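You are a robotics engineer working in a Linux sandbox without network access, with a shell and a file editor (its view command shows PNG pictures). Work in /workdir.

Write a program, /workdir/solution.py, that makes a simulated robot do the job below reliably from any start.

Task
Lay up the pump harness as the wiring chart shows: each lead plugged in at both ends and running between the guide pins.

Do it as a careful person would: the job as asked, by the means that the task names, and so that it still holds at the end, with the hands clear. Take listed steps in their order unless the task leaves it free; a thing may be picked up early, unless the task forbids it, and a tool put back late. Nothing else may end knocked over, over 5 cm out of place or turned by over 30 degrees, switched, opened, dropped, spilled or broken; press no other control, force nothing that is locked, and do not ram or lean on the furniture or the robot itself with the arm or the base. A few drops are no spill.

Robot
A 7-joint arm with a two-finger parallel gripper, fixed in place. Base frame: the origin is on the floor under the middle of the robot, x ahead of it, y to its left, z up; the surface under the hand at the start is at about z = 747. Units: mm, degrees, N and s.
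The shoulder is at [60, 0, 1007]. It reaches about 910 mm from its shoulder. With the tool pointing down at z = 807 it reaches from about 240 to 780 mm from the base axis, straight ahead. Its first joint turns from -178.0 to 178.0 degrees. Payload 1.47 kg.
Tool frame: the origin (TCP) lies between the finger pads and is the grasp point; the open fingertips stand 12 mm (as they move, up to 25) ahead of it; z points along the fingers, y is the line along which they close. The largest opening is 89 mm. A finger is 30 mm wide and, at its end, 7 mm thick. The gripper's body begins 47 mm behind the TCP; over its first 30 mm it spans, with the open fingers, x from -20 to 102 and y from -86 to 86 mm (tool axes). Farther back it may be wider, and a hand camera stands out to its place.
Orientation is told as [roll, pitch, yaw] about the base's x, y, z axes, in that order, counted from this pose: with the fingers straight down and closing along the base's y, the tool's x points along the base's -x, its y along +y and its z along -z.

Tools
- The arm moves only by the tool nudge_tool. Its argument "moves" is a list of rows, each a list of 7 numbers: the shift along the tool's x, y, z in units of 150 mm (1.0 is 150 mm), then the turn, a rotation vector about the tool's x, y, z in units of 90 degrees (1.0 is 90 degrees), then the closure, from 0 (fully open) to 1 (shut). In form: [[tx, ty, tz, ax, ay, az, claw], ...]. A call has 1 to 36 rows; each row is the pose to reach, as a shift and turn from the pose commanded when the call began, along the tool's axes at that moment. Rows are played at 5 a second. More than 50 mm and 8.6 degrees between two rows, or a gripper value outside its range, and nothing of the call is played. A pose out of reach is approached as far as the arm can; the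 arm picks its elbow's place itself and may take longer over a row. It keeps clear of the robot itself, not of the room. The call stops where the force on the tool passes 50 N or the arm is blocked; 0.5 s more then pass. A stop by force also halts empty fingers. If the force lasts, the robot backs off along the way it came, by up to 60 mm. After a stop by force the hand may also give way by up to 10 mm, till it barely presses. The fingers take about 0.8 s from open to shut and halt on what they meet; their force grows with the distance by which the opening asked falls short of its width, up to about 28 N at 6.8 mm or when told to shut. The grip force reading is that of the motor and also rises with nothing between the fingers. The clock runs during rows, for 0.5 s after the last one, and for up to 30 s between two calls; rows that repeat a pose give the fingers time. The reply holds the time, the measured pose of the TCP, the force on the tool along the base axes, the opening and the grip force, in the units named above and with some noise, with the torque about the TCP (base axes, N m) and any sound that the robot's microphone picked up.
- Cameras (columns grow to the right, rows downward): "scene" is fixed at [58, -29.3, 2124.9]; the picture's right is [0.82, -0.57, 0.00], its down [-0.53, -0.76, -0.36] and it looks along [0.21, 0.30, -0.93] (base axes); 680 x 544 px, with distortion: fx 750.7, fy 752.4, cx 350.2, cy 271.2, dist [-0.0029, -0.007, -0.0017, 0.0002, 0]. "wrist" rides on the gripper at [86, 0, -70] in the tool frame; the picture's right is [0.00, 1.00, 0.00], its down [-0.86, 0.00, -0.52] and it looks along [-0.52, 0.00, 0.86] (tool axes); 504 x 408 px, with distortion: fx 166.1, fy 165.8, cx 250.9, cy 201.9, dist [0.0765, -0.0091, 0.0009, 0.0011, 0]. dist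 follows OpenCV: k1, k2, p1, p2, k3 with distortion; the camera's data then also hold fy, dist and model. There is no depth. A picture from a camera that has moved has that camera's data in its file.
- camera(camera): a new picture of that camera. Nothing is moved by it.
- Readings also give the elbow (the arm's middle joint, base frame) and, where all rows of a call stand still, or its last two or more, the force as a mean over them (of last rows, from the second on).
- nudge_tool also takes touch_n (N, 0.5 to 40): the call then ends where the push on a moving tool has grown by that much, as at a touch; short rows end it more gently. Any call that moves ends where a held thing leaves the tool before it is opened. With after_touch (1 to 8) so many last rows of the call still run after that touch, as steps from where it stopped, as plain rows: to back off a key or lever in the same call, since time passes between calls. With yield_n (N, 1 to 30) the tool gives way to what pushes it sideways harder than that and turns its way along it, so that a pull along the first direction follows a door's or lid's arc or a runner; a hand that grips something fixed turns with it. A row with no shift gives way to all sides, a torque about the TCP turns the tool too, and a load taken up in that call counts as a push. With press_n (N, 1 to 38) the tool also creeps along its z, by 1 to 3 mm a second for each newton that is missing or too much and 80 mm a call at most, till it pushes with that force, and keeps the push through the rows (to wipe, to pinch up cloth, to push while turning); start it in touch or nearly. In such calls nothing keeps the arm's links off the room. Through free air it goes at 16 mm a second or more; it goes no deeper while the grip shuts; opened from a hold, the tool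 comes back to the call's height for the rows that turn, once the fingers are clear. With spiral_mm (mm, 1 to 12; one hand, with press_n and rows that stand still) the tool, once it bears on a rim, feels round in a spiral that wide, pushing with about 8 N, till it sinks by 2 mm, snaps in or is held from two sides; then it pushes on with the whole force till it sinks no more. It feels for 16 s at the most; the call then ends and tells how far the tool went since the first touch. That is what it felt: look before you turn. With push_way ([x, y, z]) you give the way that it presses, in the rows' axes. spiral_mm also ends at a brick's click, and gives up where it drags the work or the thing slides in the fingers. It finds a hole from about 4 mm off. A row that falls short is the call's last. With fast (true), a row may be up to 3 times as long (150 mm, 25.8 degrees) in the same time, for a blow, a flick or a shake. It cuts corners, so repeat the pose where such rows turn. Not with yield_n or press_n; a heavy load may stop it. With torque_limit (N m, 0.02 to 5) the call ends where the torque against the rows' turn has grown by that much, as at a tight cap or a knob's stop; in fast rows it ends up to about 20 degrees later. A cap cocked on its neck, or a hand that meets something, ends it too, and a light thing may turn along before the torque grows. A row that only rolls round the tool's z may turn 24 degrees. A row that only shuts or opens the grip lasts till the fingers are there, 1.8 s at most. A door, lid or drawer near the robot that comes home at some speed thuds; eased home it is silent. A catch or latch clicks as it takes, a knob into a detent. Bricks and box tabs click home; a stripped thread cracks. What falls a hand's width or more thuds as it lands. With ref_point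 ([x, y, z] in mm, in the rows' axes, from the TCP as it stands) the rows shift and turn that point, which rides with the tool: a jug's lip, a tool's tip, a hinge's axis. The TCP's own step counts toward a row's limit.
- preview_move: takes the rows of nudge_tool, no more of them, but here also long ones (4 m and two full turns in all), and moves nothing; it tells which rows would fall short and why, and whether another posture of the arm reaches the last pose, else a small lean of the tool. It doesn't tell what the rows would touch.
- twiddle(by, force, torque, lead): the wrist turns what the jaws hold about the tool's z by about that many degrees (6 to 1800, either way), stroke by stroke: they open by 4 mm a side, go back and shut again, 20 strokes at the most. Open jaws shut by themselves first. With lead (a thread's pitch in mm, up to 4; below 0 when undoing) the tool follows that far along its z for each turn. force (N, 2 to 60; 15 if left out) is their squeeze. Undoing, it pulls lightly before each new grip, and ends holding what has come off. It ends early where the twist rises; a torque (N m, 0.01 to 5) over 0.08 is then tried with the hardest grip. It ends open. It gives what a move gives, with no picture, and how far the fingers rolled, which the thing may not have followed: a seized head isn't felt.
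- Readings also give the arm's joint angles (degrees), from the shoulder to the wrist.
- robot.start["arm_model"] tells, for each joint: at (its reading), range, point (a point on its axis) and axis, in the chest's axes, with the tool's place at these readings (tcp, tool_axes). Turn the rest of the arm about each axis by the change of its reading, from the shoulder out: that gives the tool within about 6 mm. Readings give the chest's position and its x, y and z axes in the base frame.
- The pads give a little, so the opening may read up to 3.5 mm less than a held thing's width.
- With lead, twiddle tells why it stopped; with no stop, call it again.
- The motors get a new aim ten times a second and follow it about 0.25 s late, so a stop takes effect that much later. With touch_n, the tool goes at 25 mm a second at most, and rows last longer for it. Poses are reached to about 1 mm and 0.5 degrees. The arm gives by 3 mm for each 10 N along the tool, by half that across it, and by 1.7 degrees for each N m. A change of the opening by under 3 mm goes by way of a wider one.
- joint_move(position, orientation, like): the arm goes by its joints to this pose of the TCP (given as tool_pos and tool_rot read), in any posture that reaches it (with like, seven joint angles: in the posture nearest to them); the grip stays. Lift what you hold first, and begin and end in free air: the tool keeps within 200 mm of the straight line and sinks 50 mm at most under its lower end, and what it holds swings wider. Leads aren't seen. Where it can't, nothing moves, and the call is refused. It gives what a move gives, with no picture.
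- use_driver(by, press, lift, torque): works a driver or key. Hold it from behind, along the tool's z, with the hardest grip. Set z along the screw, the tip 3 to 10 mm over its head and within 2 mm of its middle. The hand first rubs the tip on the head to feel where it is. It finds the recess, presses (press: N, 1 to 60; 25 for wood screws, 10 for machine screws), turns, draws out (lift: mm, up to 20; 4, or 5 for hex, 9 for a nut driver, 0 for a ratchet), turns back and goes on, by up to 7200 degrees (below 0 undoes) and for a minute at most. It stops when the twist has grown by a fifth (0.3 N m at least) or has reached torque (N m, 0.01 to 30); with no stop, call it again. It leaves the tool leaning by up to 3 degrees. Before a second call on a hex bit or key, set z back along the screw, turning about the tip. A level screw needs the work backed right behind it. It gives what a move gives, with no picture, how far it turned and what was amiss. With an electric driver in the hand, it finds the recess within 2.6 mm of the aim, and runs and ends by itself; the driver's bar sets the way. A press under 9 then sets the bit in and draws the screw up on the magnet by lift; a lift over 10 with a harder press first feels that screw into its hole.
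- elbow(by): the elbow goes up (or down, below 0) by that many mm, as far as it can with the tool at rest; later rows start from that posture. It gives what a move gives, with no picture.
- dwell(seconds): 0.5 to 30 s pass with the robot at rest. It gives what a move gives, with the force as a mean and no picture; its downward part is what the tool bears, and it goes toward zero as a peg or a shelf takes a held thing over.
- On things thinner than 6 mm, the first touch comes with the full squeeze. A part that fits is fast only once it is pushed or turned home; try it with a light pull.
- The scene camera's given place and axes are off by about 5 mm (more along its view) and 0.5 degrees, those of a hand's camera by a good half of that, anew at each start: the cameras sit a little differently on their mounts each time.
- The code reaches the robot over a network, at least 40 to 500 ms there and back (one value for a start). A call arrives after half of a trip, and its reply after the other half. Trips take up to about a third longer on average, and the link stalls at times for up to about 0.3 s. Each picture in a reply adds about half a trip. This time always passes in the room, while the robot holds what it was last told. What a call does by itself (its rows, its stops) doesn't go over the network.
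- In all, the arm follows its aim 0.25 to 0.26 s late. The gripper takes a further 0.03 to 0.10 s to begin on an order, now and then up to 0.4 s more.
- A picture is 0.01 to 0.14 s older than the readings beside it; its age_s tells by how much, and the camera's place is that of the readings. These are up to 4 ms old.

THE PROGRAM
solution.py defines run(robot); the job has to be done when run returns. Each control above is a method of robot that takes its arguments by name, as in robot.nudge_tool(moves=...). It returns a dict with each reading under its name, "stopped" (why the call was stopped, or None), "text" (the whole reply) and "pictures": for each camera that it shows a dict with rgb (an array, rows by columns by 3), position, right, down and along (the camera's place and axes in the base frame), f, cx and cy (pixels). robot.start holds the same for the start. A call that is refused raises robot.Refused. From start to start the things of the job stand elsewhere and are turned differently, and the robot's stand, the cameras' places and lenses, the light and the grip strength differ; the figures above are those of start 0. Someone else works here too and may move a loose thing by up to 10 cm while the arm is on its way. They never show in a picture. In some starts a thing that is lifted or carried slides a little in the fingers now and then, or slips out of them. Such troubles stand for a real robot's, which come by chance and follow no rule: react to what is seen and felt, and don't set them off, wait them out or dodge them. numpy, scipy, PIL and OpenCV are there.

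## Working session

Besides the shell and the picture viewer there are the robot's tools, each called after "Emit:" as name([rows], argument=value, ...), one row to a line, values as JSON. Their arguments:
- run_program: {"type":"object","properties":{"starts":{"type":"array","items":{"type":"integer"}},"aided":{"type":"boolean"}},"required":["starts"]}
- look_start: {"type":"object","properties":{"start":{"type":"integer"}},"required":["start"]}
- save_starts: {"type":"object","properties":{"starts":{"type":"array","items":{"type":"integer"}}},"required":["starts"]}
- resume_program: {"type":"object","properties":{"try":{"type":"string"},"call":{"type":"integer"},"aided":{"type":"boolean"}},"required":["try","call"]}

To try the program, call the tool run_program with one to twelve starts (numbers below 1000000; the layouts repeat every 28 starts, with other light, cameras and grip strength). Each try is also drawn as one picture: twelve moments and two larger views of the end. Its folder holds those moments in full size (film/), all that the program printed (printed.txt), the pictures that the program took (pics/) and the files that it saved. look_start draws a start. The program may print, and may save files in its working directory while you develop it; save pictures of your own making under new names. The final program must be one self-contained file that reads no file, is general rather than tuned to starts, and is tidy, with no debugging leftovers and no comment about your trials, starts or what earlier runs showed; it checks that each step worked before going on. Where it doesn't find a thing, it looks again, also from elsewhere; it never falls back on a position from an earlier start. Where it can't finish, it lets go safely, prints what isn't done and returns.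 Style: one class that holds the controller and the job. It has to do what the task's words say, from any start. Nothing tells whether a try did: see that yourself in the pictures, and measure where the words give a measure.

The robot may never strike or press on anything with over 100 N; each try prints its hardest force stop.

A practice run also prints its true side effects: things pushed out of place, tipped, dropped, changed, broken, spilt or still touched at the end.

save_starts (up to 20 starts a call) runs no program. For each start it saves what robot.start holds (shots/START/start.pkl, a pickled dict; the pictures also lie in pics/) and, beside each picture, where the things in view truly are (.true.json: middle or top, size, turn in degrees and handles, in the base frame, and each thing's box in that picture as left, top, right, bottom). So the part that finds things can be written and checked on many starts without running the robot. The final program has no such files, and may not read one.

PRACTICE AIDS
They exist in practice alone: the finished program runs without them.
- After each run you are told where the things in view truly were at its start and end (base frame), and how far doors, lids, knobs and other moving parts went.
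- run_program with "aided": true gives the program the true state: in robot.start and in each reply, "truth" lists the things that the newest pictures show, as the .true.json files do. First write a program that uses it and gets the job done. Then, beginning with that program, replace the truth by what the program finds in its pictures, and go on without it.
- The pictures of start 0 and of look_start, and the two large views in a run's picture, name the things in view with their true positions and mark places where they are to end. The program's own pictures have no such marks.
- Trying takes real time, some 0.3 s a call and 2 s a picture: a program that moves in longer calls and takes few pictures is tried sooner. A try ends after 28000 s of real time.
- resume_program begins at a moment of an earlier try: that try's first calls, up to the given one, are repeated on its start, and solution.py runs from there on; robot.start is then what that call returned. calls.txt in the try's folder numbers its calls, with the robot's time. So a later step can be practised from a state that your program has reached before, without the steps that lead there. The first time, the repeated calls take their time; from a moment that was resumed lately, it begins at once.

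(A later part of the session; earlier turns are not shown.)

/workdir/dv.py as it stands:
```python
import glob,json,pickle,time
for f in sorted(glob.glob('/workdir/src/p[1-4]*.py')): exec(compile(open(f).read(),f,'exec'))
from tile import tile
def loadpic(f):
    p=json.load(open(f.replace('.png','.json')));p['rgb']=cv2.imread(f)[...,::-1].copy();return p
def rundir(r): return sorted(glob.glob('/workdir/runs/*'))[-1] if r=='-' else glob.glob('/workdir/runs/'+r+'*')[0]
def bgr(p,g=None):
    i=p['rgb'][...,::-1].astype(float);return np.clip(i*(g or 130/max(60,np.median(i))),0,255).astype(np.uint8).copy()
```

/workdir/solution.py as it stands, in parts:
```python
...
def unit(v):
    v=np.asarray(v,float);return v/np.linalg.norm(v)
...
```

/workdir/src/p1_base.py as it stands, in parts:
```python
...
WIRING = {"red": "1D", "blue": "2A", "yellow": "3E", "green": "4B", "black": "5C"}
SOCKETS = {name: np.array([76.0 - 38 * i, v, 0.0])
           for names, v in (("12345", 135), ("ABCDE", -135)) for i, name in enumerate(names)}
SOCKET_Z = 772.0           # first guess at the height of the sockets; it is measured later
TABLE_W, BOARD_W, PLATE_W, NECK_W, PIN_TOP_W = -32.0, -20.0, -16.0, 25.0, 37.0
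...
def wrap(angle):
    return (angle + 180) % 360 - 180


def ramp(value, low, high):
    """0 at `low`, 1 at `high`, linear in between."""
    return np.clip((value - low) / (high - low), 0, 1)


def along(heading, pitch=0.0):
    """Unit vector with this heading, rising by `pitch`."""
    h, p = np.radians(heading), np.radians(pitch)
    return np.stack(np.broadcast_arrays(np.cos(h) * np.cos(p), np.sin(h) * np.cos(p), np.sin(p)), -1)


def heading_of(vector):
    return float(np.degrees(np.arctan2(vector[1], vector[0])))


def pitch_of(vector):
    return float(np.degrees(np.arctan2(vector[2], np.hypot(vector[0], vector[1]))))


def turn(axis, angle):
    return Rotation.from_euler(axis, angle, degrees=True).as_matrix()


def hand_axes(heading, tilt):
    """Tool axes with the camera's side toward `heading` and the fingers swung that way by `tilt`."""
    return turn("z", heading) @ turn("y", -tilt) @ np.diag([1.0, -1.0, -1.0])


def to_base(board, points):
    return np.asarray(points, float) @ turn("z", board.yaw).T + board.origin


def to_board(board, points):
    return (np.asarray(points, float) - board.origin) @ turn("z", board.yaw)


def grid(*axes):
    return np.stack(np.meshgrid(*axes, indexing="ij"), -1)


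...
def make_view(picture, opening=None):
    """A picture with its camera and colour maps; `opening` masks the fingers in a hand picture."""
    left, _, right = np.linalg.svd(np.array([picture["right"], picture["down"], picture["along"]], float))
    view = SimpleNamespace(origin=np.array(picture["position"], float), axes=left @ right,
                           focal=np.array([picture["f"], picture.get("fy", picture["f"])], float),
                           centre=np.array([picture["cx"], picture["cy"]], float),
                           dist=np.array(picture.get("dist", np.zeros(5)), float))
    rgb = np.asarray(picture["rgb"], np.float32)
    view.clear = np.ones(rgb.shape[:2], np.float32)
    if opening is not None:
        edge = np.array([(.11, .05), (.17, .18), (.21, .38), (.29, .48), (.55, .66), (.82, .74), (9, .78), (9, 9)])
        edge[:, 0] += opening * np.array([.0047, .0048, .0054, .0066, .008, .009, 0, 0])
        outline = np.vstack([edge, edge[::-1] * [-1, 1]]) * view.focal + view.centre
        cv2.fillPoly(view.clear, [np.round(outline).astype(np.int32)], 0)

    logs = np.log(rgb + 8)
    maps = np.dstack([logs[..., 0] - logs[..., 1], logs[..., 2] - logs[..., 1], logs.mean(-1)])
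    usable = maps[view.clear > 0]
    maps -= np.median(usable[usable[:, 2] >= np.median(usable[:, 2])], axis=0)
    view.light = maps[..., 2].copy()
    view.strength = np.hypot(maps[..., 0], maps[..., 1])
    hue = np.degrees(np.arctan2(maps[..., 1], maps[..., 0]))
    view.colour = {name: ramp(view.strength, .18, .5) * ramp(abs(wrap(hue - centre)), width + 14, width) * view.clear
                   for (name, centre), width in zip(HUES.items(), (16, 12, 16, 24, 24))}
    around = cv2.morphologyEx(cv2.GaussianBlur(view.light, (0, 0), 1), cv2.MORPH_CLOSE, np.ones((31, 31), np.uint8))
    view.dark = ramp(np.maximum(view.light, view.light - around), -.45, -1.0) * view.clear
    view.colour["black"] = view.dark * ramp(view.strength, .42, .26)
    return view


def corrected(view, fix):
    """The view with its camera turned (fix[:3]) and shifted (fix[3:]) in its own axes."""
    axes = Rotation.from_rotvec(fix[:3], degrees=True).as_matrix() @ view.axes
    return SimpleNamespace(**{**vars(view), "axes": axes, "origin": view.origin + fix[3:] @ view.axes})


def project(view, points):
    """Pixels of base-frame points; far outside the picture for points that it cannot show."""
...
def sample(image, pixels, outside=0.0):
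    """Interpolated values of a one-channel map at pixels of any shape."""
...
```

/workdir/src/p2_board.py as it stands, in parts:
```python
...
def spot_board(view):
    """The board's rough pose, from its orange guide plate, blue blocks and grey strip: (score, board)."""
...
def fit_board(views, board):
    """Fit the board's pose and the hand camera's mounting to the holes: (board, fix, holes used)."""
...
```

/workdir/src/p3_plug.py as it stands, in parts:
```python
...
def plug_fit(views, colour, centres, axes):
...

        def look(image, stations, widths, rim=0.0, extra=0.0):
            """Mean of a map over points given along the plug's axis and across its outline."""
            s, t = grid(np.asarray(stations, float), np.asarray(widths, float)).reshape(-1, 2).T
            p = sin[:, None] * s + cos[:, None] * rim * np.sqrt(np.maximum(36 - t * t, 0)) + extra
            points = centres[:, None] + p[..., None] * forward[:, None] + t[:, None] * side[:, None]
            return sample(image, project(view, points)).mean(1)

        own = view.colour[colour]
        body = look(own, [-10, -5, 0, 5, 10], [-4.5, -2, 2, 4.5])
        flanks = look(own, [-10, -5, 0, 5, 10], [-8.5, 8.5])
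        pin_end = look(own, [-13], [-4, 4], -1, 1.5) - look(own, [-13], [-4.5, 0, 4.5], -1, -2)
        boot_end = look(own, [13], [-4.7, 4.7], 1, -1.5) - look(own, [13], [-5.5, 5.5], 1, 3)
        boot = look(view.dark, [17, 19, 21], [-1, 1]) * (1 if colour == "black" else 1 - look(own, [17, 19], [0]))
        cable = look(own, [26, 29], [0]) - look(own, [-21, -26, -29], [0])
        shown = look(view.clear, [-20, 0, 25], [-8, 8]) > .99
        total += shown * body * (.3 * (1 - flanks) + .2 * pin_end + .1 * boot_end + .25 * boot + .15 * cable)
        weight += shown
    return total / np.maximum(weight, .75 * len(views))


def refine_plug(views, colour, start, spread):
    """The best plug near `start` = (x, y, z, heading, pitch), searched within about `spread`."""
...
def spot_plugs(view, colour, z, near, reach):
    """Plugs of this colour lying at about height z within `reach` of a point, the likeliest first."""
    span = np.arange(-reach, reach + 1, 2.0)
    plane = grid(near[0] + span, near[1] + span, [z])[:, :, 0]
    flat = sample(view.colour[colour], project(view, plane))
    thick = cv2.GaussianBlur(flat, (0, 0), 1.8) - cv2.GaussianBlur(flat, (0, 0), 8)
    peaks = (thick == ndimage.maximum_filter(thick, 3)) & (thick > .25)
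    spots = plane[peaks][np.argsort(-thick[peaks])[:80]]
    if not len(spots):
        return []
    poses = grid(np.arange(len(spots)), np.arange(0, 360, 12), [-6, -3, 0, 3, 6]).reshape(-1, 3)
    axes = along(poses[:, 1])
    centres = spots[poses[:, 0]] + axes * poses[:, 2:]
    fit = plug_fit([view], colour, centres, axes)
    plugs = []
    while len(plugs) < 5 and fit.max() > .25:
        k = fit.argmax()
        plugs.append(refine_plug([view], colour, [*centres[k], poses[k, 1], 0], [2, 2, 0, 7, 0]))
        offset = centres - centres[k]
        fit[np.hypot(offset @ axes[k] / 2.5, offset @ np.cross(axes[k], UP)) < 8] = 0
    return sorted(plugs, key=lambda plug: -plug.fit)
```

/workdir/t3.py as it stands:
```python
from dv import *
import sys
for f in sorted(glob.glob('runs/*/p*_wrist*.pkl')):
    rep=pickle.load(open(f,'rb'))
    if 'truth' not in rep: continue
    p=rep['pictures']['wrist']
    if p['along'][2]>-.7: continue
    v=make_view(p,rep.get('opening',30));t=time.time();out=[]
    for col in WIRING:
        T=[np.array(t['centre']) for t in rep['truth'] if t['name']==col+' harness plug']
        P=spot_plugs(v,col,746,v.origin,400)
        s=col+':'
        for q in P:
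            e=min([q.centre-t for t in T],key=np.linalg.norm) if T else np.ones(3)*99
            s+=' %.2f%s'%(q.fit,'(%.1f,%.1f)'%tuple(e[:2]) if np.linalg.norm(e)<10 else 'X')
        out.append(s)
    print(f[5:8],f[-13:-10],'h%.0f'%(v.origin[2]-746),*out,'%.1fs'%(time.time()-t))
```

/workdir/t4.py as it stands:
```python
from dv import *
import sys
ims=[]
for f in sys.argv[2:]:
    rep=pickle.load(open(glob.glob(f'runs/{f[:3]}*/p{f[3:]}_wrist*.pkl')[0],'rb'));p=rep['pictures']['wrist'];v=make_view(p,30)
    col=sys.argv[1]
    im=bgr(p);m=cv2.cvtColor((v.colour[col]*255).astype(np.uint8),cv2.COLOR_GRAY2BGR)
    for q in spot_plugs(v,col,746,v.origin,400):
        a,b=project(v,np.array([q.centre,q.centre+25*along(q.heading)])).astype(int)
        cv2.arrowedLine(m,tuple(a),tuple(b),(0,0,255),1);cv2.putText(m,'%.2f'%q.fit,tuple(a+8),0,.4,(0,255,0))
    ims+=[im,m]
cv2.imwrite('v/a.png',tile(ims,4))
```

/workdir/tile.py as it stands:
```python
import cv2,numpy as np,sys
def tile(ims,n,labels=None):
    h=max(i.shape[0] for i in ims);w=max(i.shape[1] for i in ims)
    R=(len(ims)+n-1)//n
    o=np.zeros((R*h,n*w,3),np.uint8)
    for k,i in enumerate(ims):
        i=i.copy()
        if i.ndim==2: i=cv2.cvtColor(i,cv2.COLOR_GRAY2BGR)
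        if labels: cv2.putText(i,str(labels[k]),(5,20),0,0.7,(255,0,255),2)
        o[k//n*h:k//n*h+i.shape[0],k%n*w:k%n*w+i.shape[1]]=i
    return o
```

View /workdir/v/a.png

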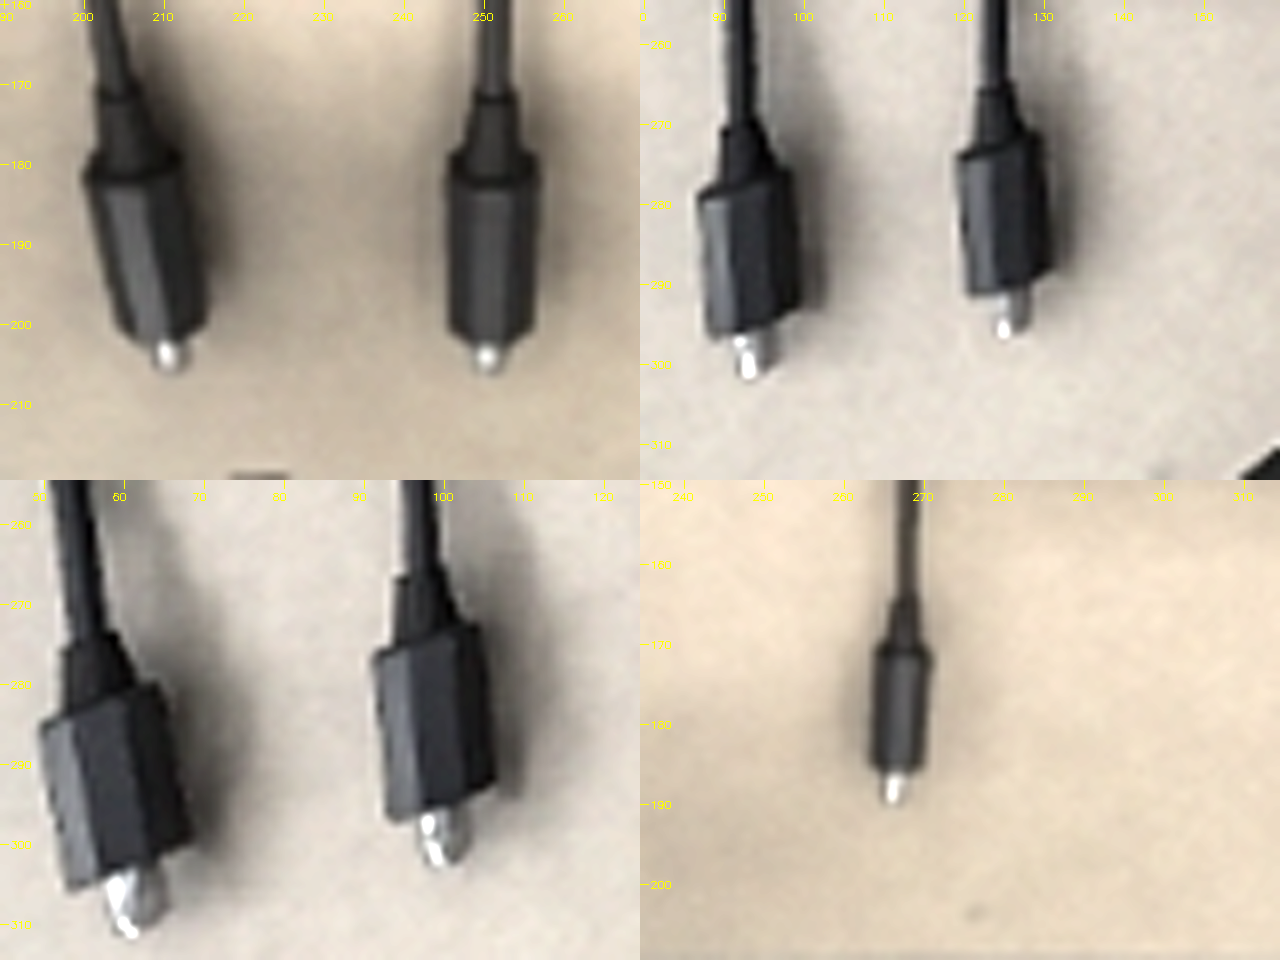

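```bash
cd /workdir; python3 - <<'E'
s=open('src/p1_base.py').read()
a=s.index('    around = cv2.morphologyEx');b=s.index('    return view\n')
s=s[:a]+'''    around = cv2.morphologyEx(cv2.GaussianBlur(view.light, (0, 0), 1), cv2.MORPH_CLOSE, np.ones((31, 31), np.uint8))
    darkness = -np.maximum(view.light, view.light - around)
    neutral = ramp(view.strength, .42, .26) * view.clear
    view.dark = ramp(darkness, .45, 1.0) * view.clear
    view.colour["black"] = view.dark * neutral

    # A black plug's glossy faces are no darker than its shadow, but the shadow keeps the table's warm tint.
    coolness = np.clip(128 + 200 * cv2.GaussianBlur(maps[..., 1] - maps[..., 0], (0, 0), .7), 0, 255).astype(np.uint8)
    coolness = np.clip((coolness - cv2.medianBlur(coolness, 51).astype(np.float32)) / 200, -.05, .18)
    view.plastic = {**view.colour, "black": ramp(darkness + 6 * coolness, .9, 1.5) * ramp(darkness, .2, .4) * neutral}
'''+s[b:]
open('src/p1_base.py','w').write(s)
s=open('src/p3_plug.py').read()
s=s.replace("own = view.colour[colour]","own = view.plastic[colour]").replace("flat = sample(view.colour[colour]","flat = sample(view.plastic[colour]")
s=s.replace("""        shown = look(view.clear, [-20, 0, 25], [-8, 8]) > .99
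        total += shown * body * (""","""        ground = ramp(np.maximum(look(view.light, [-20, 0, 20], [-18]), look(view.light, [-20, 0, 20], [18])), -.8, -.45)
        shown = look(view.clear, [-20, 0, 25], [-8, 8]) > .99
        total += shown * ground * body * (""")
open('src/p3_plug.py','w').write(s)
E
sed -i 's/v.colour\[col\]/v.plastic[col]/' t4.py; python3 t4.py black 00401 00507 00501 00808 01109 01206;python3 t3.py | sed 's/red:.*black://' | grep '('
```

```text
004 p01 h255  0.94(1.4,-0.5) 0.87(1.6,-1.0) 0.36X 0.4s
004 p10 h129  0.78X 0.58X 0.56(-4.6,0.3) 0.2s
005 p01 h138  0.92(2.5,0.0) 0.88(2.3,0.3) 0.57X 0.51X 0.47X 0.3s
005 p05 h177  0.89(1.7,-0.1) 0.59X 0.53X 0.39X 0.35X 0.3s
005 p07 h317  0.65(0.8,1.6) 0.44X 0.40X 0.39X 0.34X 0.5s
006 p07 h324  0.59(2.1,-2.2) 0.56X 0.42X 0.38X 0.36X 0.5s
008 p08 h255  0.65(3.1,-0.4) 0.40X 0.28X 0.28X 0.3s
011 p09 h259  0.89(-1.5,-1.1) 0.82(-0.8,-2.2) 0.4s
011 p16 h259  0.89(-1.6,-0.5) 0.88(-1.3,-2.7) 0.4s
012 p01 h256  0.89(-1.7,-2.5) 0.84(-0.7,-3.2) 0.4s
012 p03 h264  0.78(-1.9,-0.4) 0.75(-2.7,-0.2) 0.71X 0.52X 0.4s
012 p04 h255  0.94(-2.5,-2.6) 0.38(-8.8,-3.0) 0.3s
012 p05 h254  0.89(-2.0,-1.6) 0.84(-1.1,-2.1) 0.3s
012 p06 h235  0.90(-1.5,-1.7) 0.83(-1.0,-2.3) 0.3s
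```

View /workdir/v/a.png

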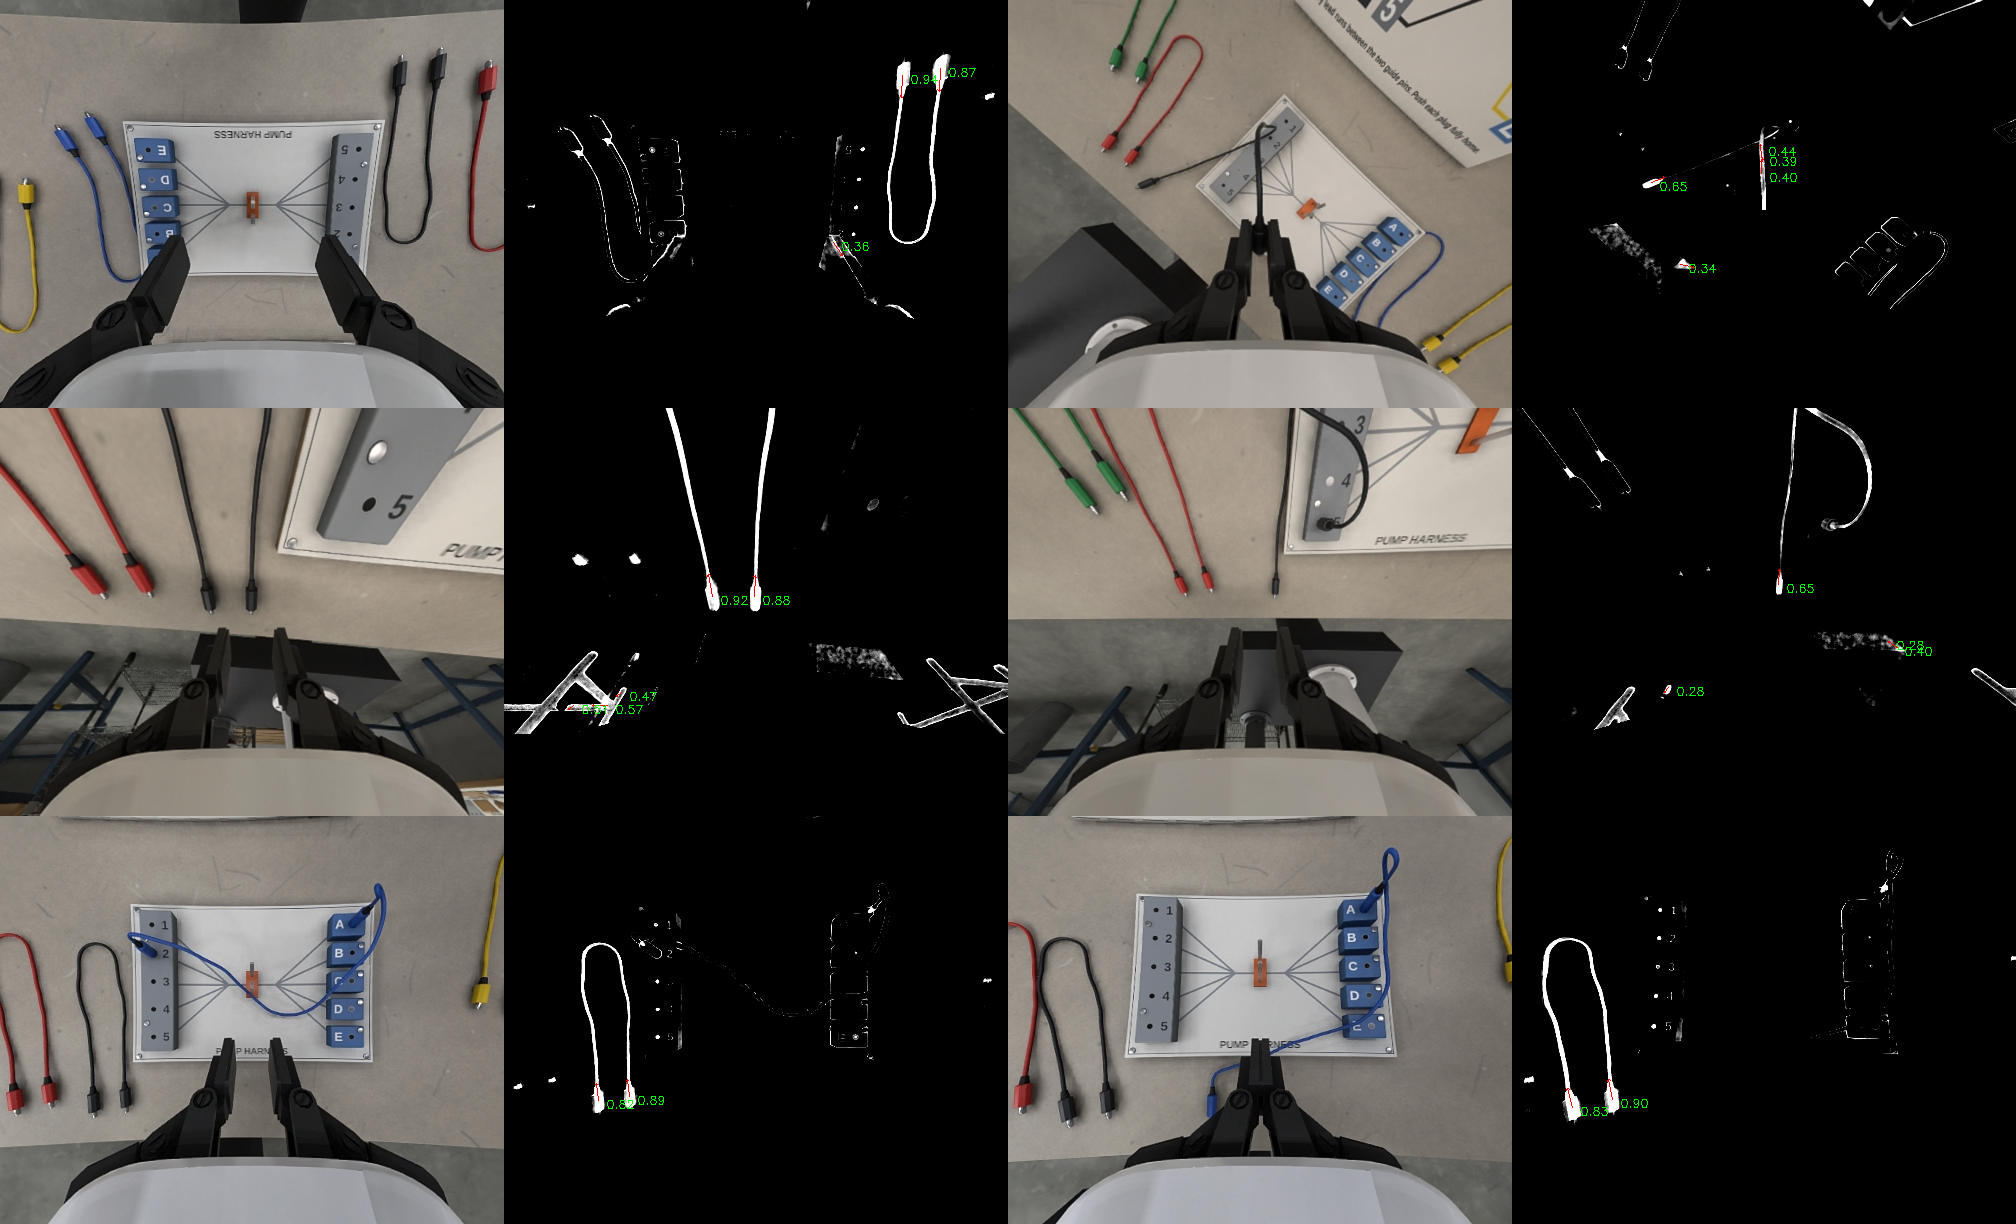

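```bash
cd /workdir; sed -i 's/^SOCKET_Z = 772.0 /SOCKET_Z = 773.0 /; s/^TABLE_W, BOARD_W.*/TABLE_W, BOARD_W, PLATE_W, NECK_W, PIN_TOP_W = -33.5, -21.5, -17.5, 23.5, 35.5\nSEATED_W, BOOT_TOP_W = 12.0, 35.0          # the middle and the top of a plug that is fully home/' src/p1_base.py
cat > src/p4_cable.py <<'E'
# ---------------------------------------------------------------- cables

def lies_across(view, z, near, reach):
    """Pairs of colours (upper, lower): somewhere the upper lead interrupts the run of the lower one."""
    span = np.arange(-reach, reach + 1, 1.5)
    plane = grid(near[0] + span, near[1] + span, [z])[:, :, 0]
    pixels = project(view, plane)
    flat = {colour: sample(view.colour[colour], pixels) for colour in WIRING}
    ways = along(np.arange(0, 180, 6.0))[:, None, :2] / 1.5

    def both_sides(colour, cells, distances):
        """For each cell and direction, the least of a colour at these distances to either side."""
        steps = ways * np.r_[distances, np.negative(distances)][:, None]
        return sample(flat[colour], (cells[:, None, None] + steps)[..., ::-1]).min(-1)

    pairs = {}
    for upper in WIRING:
        for lower in WIRING:
            cells = np.argwhere((flat[upper] > .6) & (flat[lower] < .3) & (ndimage.maximum_filter(flat[lower], 9) > .5))
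            if upper == lower or not len(cells):
                continue
            runs_on = both_sides(upper, cells, [4, 8, 12]).max(1)
            broken = np.max([both_sides(lower, cells, [gap, gap + 4, gap + 8]).max(1) for gap in (5, 8, 12)], axis=0)
            count = int((np.minimum(runs_on, broken) > .4).sum())
            if count:
                pairs[upper, lower] = count
    return pairs


def carve(views, board):
    """For each colour, the places over the board that show it in most views: (board points, support)."""
    cells = grid(np.arange(-240, 210, 3.0), np.arange(-222, 223, 3.0), np.arange(TABLE_W + 2, 170, 3.0)).reshape(-1, 3)
    u, v, w = abs(cells[:, 0]), abs(cells[:, 1]), cells[:, 2]
    solid = ((u < 115) & (v < 175) & (w < BOARD_W)) | ((u < 96) & (v > 107) & (v < 156) & (w < 1))
    cells = cells[~solid]
    pixels = [project(view, to_base(board, cells)).astype(np.float32) for view in views]
    shown = [sample(view.clear, at) for view, at in zip(views, pixels)]
    found = {}
    for colour in WIRING:
        total = 0
        for view, at, clear in zip(views, pixels, shown):
            own = view.colour[colour]
            own = own - .6 * cv2.morphologyEx(own, cv2.MORPH_OPEN, np.ones((13, 13), np.uint8))
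            hidden = np.max([view.colour[other] for other in WIRING if other != colour], axis=0)
            evidence = np.maximum((own + cv2.dilate(own, np.ones((3, 3), np.uint8))) / 2, .3 * hidden)
            total = total + sample(evidence, at) + .5 * (1 - clear)
        support = total / len(views)
        keep = (support > .45) & (sum(shown) > 1.5)
        found[colour] = cells[keep], support[keep]
    return found


def trace(cells, support, start, end):
    """The cable's course through the carved places from `start` to `end`, a point every 2 mm; or None."""
    points, support = np.vstack([start, end, cells]), np.r_[.5, .5, support]
    tree = cKDTree(points)
    ends = [(k, j) for k in (0, 1) for j in tree.query_ball_point(points[k], 18)]
    a, b = np.vstack([tree.query_pairs(7, output_type="ndarray"), ends]).T
    cost = support ** -5.0
    lengths = np.linalg.norm(points[a] - points[b], axis=1) * (cost[a] + cost[b])
    graph = sparse.coo_matrix((lengths, (a, b)), shape=(len(points),) * 2)
    distance, before = dijkstra(graph.tocsr(), directed=False, indices=1, return_predecessors=True)
    if not np.isfinite(distance[0]):
        return None
    chain = [0]
    while chain[-1] != 1:
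        chain.append(before[chain[-1]])
    path = points[chain]
    path[1:-1] = [np.average(points[near], axis=0, weights=support[near] ** 8)
                  for near in tree.query_ball_point(path[1:-1], 5.5)]
    run = np.r_[0, np.cumsum(np.linalg.norm(np.diff(path, axis=0), axis=1))]
    path = np.stack([np.interp(np.arange(0, run[-1], 2), run, path[:, k]) for k in range(3)], -1)
    return ndimage.gaussian_filter1d(path, 2, axis=0, mode="nearest")


def crossings(path):
    """Where the course crosses the plane of the guide pins: (u, w) for each crossing."""
    k = np.flatnonzero((path[:-1, 1] > 0) != (path[1:, 1] > 0))
    share = (path[k, 1] / (path[k, 1] - path[k + 1, 1]))[:, None]
    return (path[k] * (1 - share) + path[k + 1] * share)[:, [0, 2]]


def in_guide(path):
    """Whether the course passes between the pins, down below their neck."""
    return path is not None and sum(abs(u) < 13 and w < NECK_W for u, w in crossings(path)) % 2 == 1


E
cat > t5.py <<'E'
from dv import *
fs=sorted(glob.glob(rundir('012')+'/pics/*wrist.png'))[:4]
V=[make_view(loadpic(f),0) for f in fs]
b=SimpleNamespace(origin=np.array([477,-48,772.]),yaw=1.)
b,fix,n=fit_board(V,b);V=[corrected(v,fix) for v in V]
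t=time.time();C=carve(V,b);print(time.time()-t,{k:len(v[0]) for k,v in C.items()})
p=trace(*C['blue'],SOCKETS['A']+[0,0,35],to_board(b,[321,13,747]));print(time.time()-t,len(p)*2,p[::10].round(),crossings(p))
for v in V: print(lies_across(v,742,v.origin,400))
E
python3 t5.py
```

```text
0.8525235652923584 {'red': 2583, 'blue': 21502, 'yellow': 584, 'green': 193, 'black': 9951}
0.9187588691711426 390 [[  75. -136.   34.]
 [  65. -144.   23.]
 [  47. -148.   17.]
 [  28. -147.   15.]
 [   8. -147.   15.]
 [ -11. -145.   17.]
 [ -30. -142.   19.]
 [ -48. -134.   19.]
 [ -64. -124.   16.]
 [ -74. -109.   12.]
 [ -81.  -93.    3.]
 [ -86.  -76.   -1.]
 [ -92.  -59.   -7.]
 [ -98.  -42.  -14.]
 [-106.  -25.  -16.]
 [-114.   -6.  -17.]
 [-120.   11.  -19.]
 [-127.   30.  -19.]
 [-133.   49.  -19.]
 [-146.   62.  -23.]] [[-116.47499342  -18.41004074]]
{}
{('black', 'blue'): 4}
{('black', 'blue'): 6}
{}
```

```bash
cd /workdir; cat > t6.py <<'E'
from dv import *
S=np.array([60,0,1007.])
def stretch(tip,h,t):
    z=hand_axes(h,t)[:,2];d=tip-(25+247)*z-S;a=d@z
    return np.hypot(a,np.linalg.norm(d-a*z)-76)
def grasp(c,h,p,lean=10): return c+5.5*along(h,p)-2.4*along(h,p+90),h,p-lean
for i in range(28):
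    s=pickle.load(open(f'shots/{i}/start.pkl','rb'))
    c=[spot_board(make_view(s['pictures'][c],89 if c=='wrist' else None)) for c in('scene','wrist')]
    b=c[1][1] if c[1][0]>.3 or c[0][0]<.3 else c[0][1]
    b.yaw=45*round(b.yaw/45)
    if i==18: b.yaw=45
    o=[]
    for lean in (10,20):
      o.append('|')
      for n in '12345ABCDE':
        sg=-1 if n in '12345' else 1
        for phi in range(0,90,2):
            if stretch(*grasp(to_base(b,SOCKETS[n]+[0,0,12]),b.yaw+sg*(90-phi),90,lean))<632: break
        o.append('%2d'%phi)
    T=json.load(open(f'shots/{i}/pics/000_scene.true.json'))['things']
    far=[]
    for col in WIRING:
        L=[t for t in T if t['name']==col+' harness lead']
        for t in T:
            if t['name']==col+' harness plug' and L:
                c=np.array(t['centre']);e=min(L[0]['corners'],key=lambda q:abs(np.linalg.norm(q-c)-21));h=heading_of(e-c)
                r=stretch(*grasp(c,h,0))
                if r>620 or r<260: far.append('%s %.0f'%(col,r))
    ch=[to_board(b,t['centre']).round()[:2] for t in T if 'chart' in t['name']]
    print(i,b.origin[:2].round(),b.yaw,*o,far,ch)
E
python3 t6.py
```

```text
0 [407. 334.] 45 |  2  0  0  0  0  6  0  0  0  0 |  0  0  0  0  0  0  0  0  0  0 [] [array([296., -81.])]
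1 [336. 473.] 45 | 32 28 22 16 12  0  0  0  0  0 | 30 24 18 12  6  0  0  0  0  0 ['green 625'] []
2 [471. -49.] 0 |  0  0  0  0  0  0  0  0  0  0 |  0  0  0  0  0  0  0  0  0  0 ['black 243'] []
3 [477. 332.] 45 |  4  0  0  0  0 20 14  8  2  0 |  0  0  0  0  0 16 10  4  0  0 [] []
4 [478. -48.] 0 |  0  0  0  0  0  0  0  0  0  0 |  0  0  0  0  0  0  0  0  0  0 ['black 258'] []
5 [403. 335.] 45 |  2  0  0  0  0  4  0  0  0  0 |  0  0  0  0  0  0  0  0  0  0 [] []
6 [421. 107.] 0 |  2  0  0  0  0  0  0  0  0  0 |  0  0  0  0  0  0  0  0  0  0 ['blue 254', 'green 635'] [array([ 293., -106.])]
7 [469. 336.] 45 |  6  0  0  0  0 18 12  6  0  0 |  2  0  0  0  0 16  8  2  0  0 [] [array([294., 126.])]
8 [475. -48.] 0 |  0  0  0  0  0  0  0  0  0  0 |  0  0  0  0  0  0  0  0  0  0 [] [array([346., -29.])]
9 [471.  49.] 0 |  0  0  0  0  0  0  0  0  0  0 |  0  0  0  0  0  0  0  0  0  0 [] [array([308., -21.])]
10 [423.  -1.] 0 |  0  0  0  0  0  0  0  0  0  0 |  0  0  0  0  0  0  0  0  0  0 ['black 231', 'black 198'] []
11 [475.  49.] 0 |  0  0  0  0  0  0  0  0  0  0 |  0  0  0  0  0  0  0  0  0  0 [] [array([297., -23.])]
12 [472.  97.] 0 |  8  2  0  0  0  0  0  0  0  0 |  2  0  0  0  0  0  0  0  0  0 ['blue 230', 'blue 234'] []
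13 [412. 410.] 45 | 20 14  6  0  0  8  2  0  0  0 | 16 10  2  0  0  4  0  0  0  0 [] []
14 [473.  -3.] 0 |  0  0  0  0  0  0  0  0  0  0 |  0  0  0  0  0  0  0  0  0  0 [] [array([282.,  54.])]
15 [479. 101.] 0 | 10  4  0  0  0  0  0  0  0  0 |  4  0  0  0  0  0  0  0  0  0 ['blue 255', 'blue 254'] []
16 [423.   1.] 0 |  0  0  0  0  0  0  0  0  0  0 |  0  0  0  0  0  0  0  0  0  0 ['black 198', 'black 164'] [array([303., 105.])]
17 [475. -49.] 0 |  0  0  0  0  0  0  0  0  0  0 |  0  0  0  0  0  0  0  0  0  0 [] [array([280.,  81.])]
18 [331. 401.] 45 | 18 12  6  0  0  0  0  0  0  0 | 12  6  0  0  0  0  0  0  0  0 ['green 670', 'green 628'] []
19 [433.  -4.] 0 |  0  0  0  0  0  0  0  0  0  0 |  0  0  0  0  0  0  0  0  0  0 ['blue 231', 'blue 254', 'black 142', 'black 173'] []
20 [477. -99.] 0 |  0  0  0  0  0 10  4  0  0  0 |  0  0  0  0  0  4  0  0  0  0 ['black 219', 'black 223'] []
21 [337. 405.] 45 | 18 12  6  0  0  0  0  0  0  0 | 14  8  0  0  0  0  0  0  0  0 [] [array([266., 109.])]
22 [460. 333.] 45 |  4  0  0  0  0 16 10  4  0  0 |  0  0  0  0  0 12  6  0  0  0 [] []
23 [425.  48.] 0 |  0  0  0  0  0  0  0  0  0  0 |  0  0  0  0  0  0  0  0  0  0 [] [array([285.,  14.])]
24 [479. -11.] 0 |  0  0  0  0  0  0  0  0  0  0 |  0  0  0  0  0  0  0  0  0  0 ['blue 242'] []
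25 [434. 424.] 45 | 22 16 10  4  0 14  6  0  0  0 | 20 12  6  0  0 10  4  0  0  0 [] []
26 [332. 415.] 45 | 20 14  8  2  0  0  0  0  0  0 | 16 10  4  0  0  0  0  0  0  0 ['blue 240'] []
27 [438. 369.] 45 | 10  4  0  0  0 12  6  0  0  0 |  8  0  0  0  0  8  2  0  0  0 [] [array([ 259., -115.])]
```

```bash
cd /workdir; cat > src/p5_job.py <<'E'
# ---------------------------------------------------------------- hand poses: (fingertips, heading, tilt)

SHOULDER = np.array([60.0, 0.0, 1007.0])
LEAN = 10.0                # a plug is held this far off square, to keep the wrist off the table later
JAWS = 26.0                # the opening with which the hand travels and looks
CRUISE_W = 150.0


def plug_grip(centre, heading, pitch, lean=LEAN):
    """The hand pose that holds a plug whose cable leaves it with this heading and pitch."""
    return centre + 5.5 * along(heading, pitch) - 2.4 * along(heading, pitch + 90), heading, pitch - lean


def camera_at(place, heading, tilt):
    return place + hand_axes(heading, tilt) @ ([0, 0, FINGERTIP] - CAMERA), heading, tilt


def shifted(pose, shift):
    return pose[0] + shift, pose[1], pose[2]


def within_reach(pose):
    """Whether the wrist lies comfortably between the arm's folded and stretched lengths."""
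    fingers = hand_axes(pose[1], pose[2])[:, 2]
    wrist = pose[0] - (FINGERTIP + 247) * fingers - SHOULDER
    axial = wrist @ fingers
    return np.linalg.norm(wrist) > 185 and np.hypot(axial, np.linalg.norm(wrist - axial * fingers) - 76) < 634


def unwound(heading, place):
    """The heading within half a turn of straight outward, where the wrist's last joint has room."""
    outward = heading_of(place - SHOULDER)
    return outward + wrap(heading - outward)


# ---------------------------------------------------------------- the job

class HarnessJob:
    """Controls the arm and lays up the harness.  A step that fails its check raises RuntimeError."""

    def __init__(self, robot):
        self.robot = robot
        self.claw = 0.0
        self.board = None
        self.fix = np.zeros(6)
        self.home = set()
        self.note(robot.start, adopt=True)

    # ------------------------------------------------------------ moving

    def note(self, reply, adopt):
        """Keep a reply; with `adopt`, further rows count from the measured pose."""
        self.reply = reply
        if adopt:
            self.tcp = np.array(reply["tool_pos"], float)
            self.axes = turn("xyz", reply["tool_rot"]) @ TOOL_DOWN

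    def pose(self):
        tip = self.tcp + FINGERTIP * self.axes[:, 2]
        heading = unwound(heading_of(self.axes[:, 1]) + 90, tip)
        return tip, heading, float(np.degrees(np.arctan2(self.axes[:, 2] @ along(heading), -self.axes[2, 2])))

    def play(self, steps, **options):
        """Run through (tcp, axes) steps; returns why the arm stopped, or None."""
        for first in range(0, len(steps), 36):
            part = steps[first:first + 36]
            rows = [[*(self.axes.T @ (tcp - self.tcp) / 150).tolist(),
                     *(Rotation.from_matrix(self.axes.T @ axes).as_rotvec(degrees=True) / 90).tolist(), self.claw]
                    for tcp, axes in part]
            reply = self.robot.nudge_tool(moves=rows, **options)
            self.tcp, self.axes = part[-1]
            astray = np.linalg.norm(self.tcp - reply["tool_pos"]) > 6 or "out of reach" in reply["text"]
            self.note(reply, adopt=bool(reply["stopped"]) or "press_n" in options or astray)
            if reply["stopped"]:
                return reply["stopped"]
        return None

    def steps_through(self, poses, stride):
        steps, last = [], self.pose()
        for tip, heading, tilt in poses:
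            change = tip - last[0], unwound(heading, tip) - last[1], tilt - last[2]
            count = int(max(np.linalg.norm(change[0]) / stride, np.hypot(*change[1:]) / 6)) + 1
            for share in np.arange(1, count + 1) / count:
                place, axes = last[0] + share * change[0], hand_axes(last[1] + share * change[1], last[2] + share * change[2])
                steps.append((place - FINGERTIP * axes[:, 2], axes))
            last = tip, last[1] + change[1], tilt
        roll = Rotation.from_matrix(self.axes.T @ steps[0][1])
        parts = int(np.degrees(roll.magnitude()) / 8) + 1
        return [(self.tcp, self.axes @ Rotation.from_rotvec(roll.as_rotvec() * k / parts).as_matrix())
                for k in range(1, parts)] + steps

    def move(self, *poses, stride=36.0):
        """Go through these poses in free air."""
        steps = self.steps_through(poses, stride)
        stopped = self.play(steps + steps[-1:])
        if stopped:
            raise RuntimeError(f"the arm was stopped ({stopped})")

    def feel(self, *poses, limit=5.0, stride=5.0):
        """Go through these poses slowly, ending at a touch; returns how far short of the last one it ended."""
        self.note(self.reply, adopt=True)
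        self.play(self.steps_through(poses, stride), touch_n=limit)
        return float(np.linalg.norm(self.pose()[0] - poses[-1][0]))

    def travel(self, pose, stride=36.0):
        """Go to a pose by way of a height that clears the board and its leads."""
        now = self.pose()
        height = max(self.board.origin[2] + CRUISE_W, min(now[0][2], pose[0][2]))
        way = [shifted(p, UP * (height - p[0][2])) for p in (now, pose) if p[0][2] < height - 1]
        self.move(*way, pose, stride=stride)

    def grip(self, opening):
        """Set the fingers; returns the opening that they reach."""
        claw = float(1 - opening / 89)
        if claw != self.claw:
            self.claw = claw
            self.play([(self.tcp, self.axes)] * 2)
        return self.reply["opening"]

    def on_board(self, u, v, w):
        return to_base(self.board, [u, v, w])

    # ------------------------------------------------------------ looking

    def picture(self):
        picture = self.robot.camera(camera="wrist")["pictures"]["wrist"]
        return corrected(make_view(picture, self.reply["opening"]), self.fix)

    def look_from(self, u, v, w, heading, tilt):
        """A picture with the camera at this place over the board."""
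        pose = camera_at(self.on_board(u, v, w), self.board.yaw + heading, tilt)
        inward = unit((SHOULDER - pose[0]) * [1, 1, 0])
        shifts = (shift for size in range(0, 300, 10) for shift in (size * inward, -size * inward))
        self.travel(next((shifted(pose, shift) for shift in shifts if within_reach(shifted(pose, shift))), pose))
        return self.picture()

    def survey(self):
        """Four pictures of the board from above its corners, starting with the nearer side."""
        side = 1 if wrap(self.pose()[1] - self.board.yaw) < 0 else -1
        return [self.look_from(u, 80 * s, 250, -90 * s, 31) for u, s in ((-70, side), (70, side), (70, -side), (-70, -side))]

    def find_board(self):
        """Find the board, then measure it and the hand camera's mounting from the socket holes."""
        pictures = self.robot.start["pictures"]
        views = [make_view(pictures["scene"]), make_view(pictures["wrist"], self.reply["opening"])]
        self.grip(JAWS)
        tip, heading, tilt = self.pose()
        self.move((np.r_[tip[:2], 1100], heading, tilt))
        for bearing in (20, -25, 65, -70, 110, None):
            score, self.board = max(map(spot_board, views), key=lambda found: found[0])
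            if score > .33:
                break
            if bearing is None:
                raise RuntimeError("the board was not found")
            self.face(bearing, bearing)
            views = [self.picture(), make_view(self.robot.camera(camera="scene")["pictures"]["scene"])]
        self.face(heading_of(self.board.origin - SHOULDER), self.board.yaw)
        for _ in range(3):
            views = [self.look_from(20, 0, 260, 0, 10)]
            score, board = spot_board(views[0])
            if score > .33:
                self.board = board
            self.board = fit_board(views, self.board)[0]
            self.board.origin[2] = SOCKET_Z
            for side in (1, -1):
                views.append(self.look_from(-40, 230 * side, 190, -70 * side, 65))
                views.append(self.look_from(0, 60 * side, 230, -90 * side, 20))
            self.board, self.fix, used = fit_board([corrected(view, -self.fix) for view in views], self.board)
            if used >= 18:
                return
        raise RuntimeError("the sockets could not be measured")

    def face(self, bearing, heading):
        """Bring the arm into its plain elbow-up posture, high over the table."""
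        pose = SHOULDER * [1, 1, 0] + 330 * along(bearing) + 1085 * UP, heading, 0.0
        axes = hand_axes(heading, 0)
        try:
            self.note(self.robot.joint_move(
                position=(pose[0] - FINGERTIP * axes[:, 2]).tolist(),
                orientation=Rotation.from_matrix(axes @ TOOL_DOWN).as_euler("xyz", degrees=True).tolist(),
                like=[float(bearing), 0.0, 0.0, 100.0, 0.0, 70.0, float(bearing - heading)]), adopt=True)
        except self.robot.Refused:
            self.move(pose)

    def loose_plugs(self, view, colour):
        """Plugs of this colour in the view that are not in a socket."""
        table = self.board.origin[2] + TABLE_W
        plugs = [plug for plug in spot_plugs(view, colour, table + 6, view.origin, 330) if plug.fit > .6]
        return [plug for plug in plugs if abs(to_board(self.board, plug.centre)[1]) > 180]

    def measure_plug(self, colour, plug):
        """Look closely from two places, ending right over the plug."""
        table = self.board.origin[2] + TABLE_W
        above = shifted(plug_grip(plug.centre, plug.heading, 0), 80 * UP)
        side = along(plug.heading + 90)
        side *= np.sign(side @ (plug.centre - self.board.origin))
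        self.travel(shifted(above, 70 * side - 25 * along(plug.heading) + 10 * UP))
        views = [self.picture()]
        self.move(above)
        views.append(self.picture())
        start = [*plug.centre[:2], table + 6, plug.heading, 0]
        flat = refine_plug(views, colour, start, [3, 3, 0, 8, 0])
        free = refine_plug(views, colour, start, [3, 3, 4, 8, 8])
        self.debug_plug(colour, plug, flat, free)
        return free if free.fit > flat.fit + .06 else flat

    # ------------------------------------------------------------ plugging in

    def take(self, colour, plug):
        plug = self.measure_plug(colour, plug)
        if plug.fit < .55:
            raise RuntimeError(f"the {colour} plug is not where it was")
        pose = plug_grip(plug.centre, plug.heading, plug.pitch)
        self.move(shifted(pose, 45 * UP))
        short = self.feel(pose)
        if not 10.3 < self.grip(0) < 13.5:
            raise RuntimeError(f"the fingers did not close on the {colour} plug")
        self.move(shifted(pose, 100 * UP), stride=20)

    def socket_pose(self, name, lift):
        """The hand pose with the held plug `lift` above home; it is swung toward the robot as far as reach asks."""
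        side = np.sign(SOCKETS[name][1])
        centre = to_base(self.board, SOCKETS[name] + UP * SEATED_W)
        poses = [plug_grip(centre, self.board.yaw - side * (90 - swing), 90) for swing in range(6, 42, 2)]
        return shifted(next(filter(within_reach, poses), poses[-1]), lift * UP)

    def plug_in(self, name):
        hover = self.socket_pose(name, 14.5)
        back = -along(hover[1])
        self.travel(shifted(hover, 35 * back + 40 * UP), stride=28)
        if self.feel(shifted(hover, 35 * back + 2 * UP), shifted(hover, 2 * UP)) < 4:
            self.feel(hover)
        self.play([(self.tcp, self.axes)] * 3, press_n=20, spiral_mm=5, push_way=(-self.axes[2]).tolist())
        snapped = "snap" in self.reply["text"]
        if not snapped:
            self.feel(shifted(self.pose(), -9 * UP), limit=22, stride=1)
            snapped = "snap" in self.reply["text"]
        if not snapped:
            raise RuntimeError(f"the plug did not snap into socket {name}")
        self.home.add(name)
        self.grip(JAWS)
        self.move(shifted(self.pose(), 40 * back + 7 * UP))

    def connect(self, colour):
        side = 1 if colour in ("red", "green", "black") else -1
        first, second = WIRING[colour][::side]
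        for name in (first, second):
            view = self.look_from(-30, 330 * side, 260, 0, 15)
            plugs = self.loose_plugs(view, colour)[:2 if name == first else 1]
            plug = max(plugs, key=lambda plug: side * plug.centre @ along(plug.heading + 90) if len(plugs) < 2 else
                       side * plug.centre @ along(plugs[0].heading + 90))
            self.take(colour, plug)
            if name == second:
                over = self.socket_pose(name, 0)
                span = np.linalg.norm(SOCKETS[first] - SOCKETS[second])
                self.travel(shifted(over, UP * np.sqrt(370 ** 2 - span ** 2)), stride=28)
            self.plug_in(name)

    # ------------------------------------------------------------ laying in

    def courses(self):
        """Trace every lead that is plugged in at both ends, in board coordinates."""
        found = carve(self.survey(), self.board)
        paths = {colour: trace(*found[colour], *(SOCKETS[name] + UP * BOOT_TOP_W for name in names))
                 for colour, names in WIRING.items() if self.home >= set(names)}
        self.debug_paths(paths)
        return paths

    def lay_in(self, colour, paths):
        """Take the cable near its middle and lower it between the pins."""
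        path = paths[colour]
        others = np.vstack([p for c, p in paths.items() if c != colour and p is not None]
                           + [grid([-13.0, 13], [0.0], np.arange(PLATE_W, PIN_TOP_W + 3, 2)).reshape(-1, 3)])
        best = None
        for k in range(int(.33 * len(path)), int(.67 * len(path))):
            way = path[k + 7] - path[k - 7]
            heading, pitch = heading_of(way), pitch_of(way)
            offset = others - path[k]
            inside = (abs(offset @ along(heading)) < 19) & (abs(offset @ along(heading + 90)) < 19) & (offset[:, 2] > -10)
            cost = (abs(2 * k - len(path)) / 20 + inside.sum() + abs(pitch) / 10 + abs(wrap(heading + 90)) / 40
                    + (28 - np.linalg.norm(way)))
            if best is None or cost < best[0]:
                best = cost, k, heading, pitch
        _, k, heading, pitch = best
        print("grasp", np.round(best, 1), path[k].round(), len(path))
        final = -90
        if abs(wrap(self.board.yaw + heading - heading_of(self.board.origin - SHOULDER))) > 110:
            heading, pitch, final = heading + 180, -pitch, 90
        tip = path[k] - 5 * UP
        tip[2] = max(tip[2], BOARD_W)
        pose = to_base(self.board, tip), self.board.yaw + heading, float(np.clip(pitch, -20, 20))
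        self.travel(shifted(pose, 40 * UP))
        self.grip(20)
        self.feel(pose, limit=3)
        self.debug_snap()
        if not 1 < self.grip(0) < 9:
            raise RuntimeError(f"the fingers did not close on the {colour} cable")
        side = 1 if 2 * k < len(path) else -1
        over = self.on_board(0, 26 * side, PIN_TOP_W + 15), self.board.yaw + final, 0.0
        lifted = shifted(pose, UP * max(over[0][2] - pose[0][2], 8))
        self.feel(lifted, shifted(over, UP * (lifted[0][2] - over[0][2])), over, limit=4, stride=10)
        self.debug_snap()
        self.feel((self.on_board(0, 26 * side, -10), over[1], 0.0), limit=4)
        self.debug_snap()
        self.grip(14)
        self.move(shifted(self.pose(), 70 * UP), stride=12)
        self.debug_snap()
        self.grip(JAWS)

    def run(self):
        self.find_board()
        print(self.board, self.fix.round(2))
        for colour in ("black", "blue", "red", "yellow", "green"):
            try:
                self.connect(colour)
                for _ in range(3):
                    paths = self.courses()
                    if in_guide(paths[colour]):
                        break
                    self.lay_in(colour, paths)
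            except RuntimeError as error:
                print("FAIL", error)
                self.grip(JAWS)


def run(robot):
    HarnessJob(robot).run()
E
cat > src/dev.py <<'E'


import pickle, time


class Spy:
    """Logs every call (development only)."""
    def __init__(self, robot):
        self.r = robot; self.start = robot.start; self.Refused = robot.Refused; self.truth = robot.start.get('truth', []); self.n = 0
    def __getattr__(self, name):
        def call(**kw):
            rep = getattr(self.r, name)(**kw); self.n += 1
            if name == 'camera':
                self.truth = rep.get('truth', []); self.pic = getattr(self, 'pic', 0) + 1
                print('  . pic', self.pic, kw['camera'])
            else:
                t = [x for x in rep['text'].split('\n') if not x.startswith(('chest', 'joints allow', 'ft_t', 'grip_f', 'stops so', 'joint angles', 'clock', 'tool_rot'))]
                print('  .', self.n, '%.0fs' % rep['clock'], name[:5], len(kw.get('moves', [])), {k: v for k, v in kw.items() if k in ('touch_n', 'press_n')} or '', ';'.join(t).replace('contact_force', 'F').replace('tool_pos', 'P').replace('opening', 'op'), np.round(rep['joint angles']).astype(int).tolist())
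            return rep
        return call


class Dev(HarnessJob):
    def debug_plug(self, colour, *plugs):
        T = [t for t in self.robot.truth if t['name'] == colour + ' harness plug']
        for q in plugs:
            s = 'PLUG %s fit %.2f at %s h %.0f p %.0f' % (colour, q.fit, q.centre.round(1), q.heading, q.pitch)
            if T:
                t = min(T, key=lambda t: np.linalg.norm(q.centre - t['centre'])); e = q.centre - t['centre']
                s += ' ERR along %.1f side %.1f z %.1f head %.0f tilt %s' % (e @ along(q.heading), e @ along(q.heading + 90), e[2], (q.heading - t.get('yaw', 0)) % 180 - 90, t.get('tilt'))
            print(s)
    def debug_paths(self, paths):
        print('PATHS', {c: None if p is None else (2 * len(p), crossings(p).round().tolist(), bool(in_guide(p))) for c, p in paths.items()})
        pickle.dump((self.board, self.fix, paths, self.robot.pic), open('paths%03d.pkl' % self.robot.pic, 'wb'))
    def debug_snap(self):
        self.robot.camera(camera='wrist')


def run(robot):
    Dev(Spy(robot)).run()
E
cat > bd.sh <<'E'
#!/bin/bash
cd /workdir; cat src/p[1-9]*.py > solution.py; [ "$1" = final ] || cat src/dev.py >> solution.py; python3 -m py_compile solution.py
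E
chmod +x bd.sh; ./bd.sh
```

```text
(no output)
```

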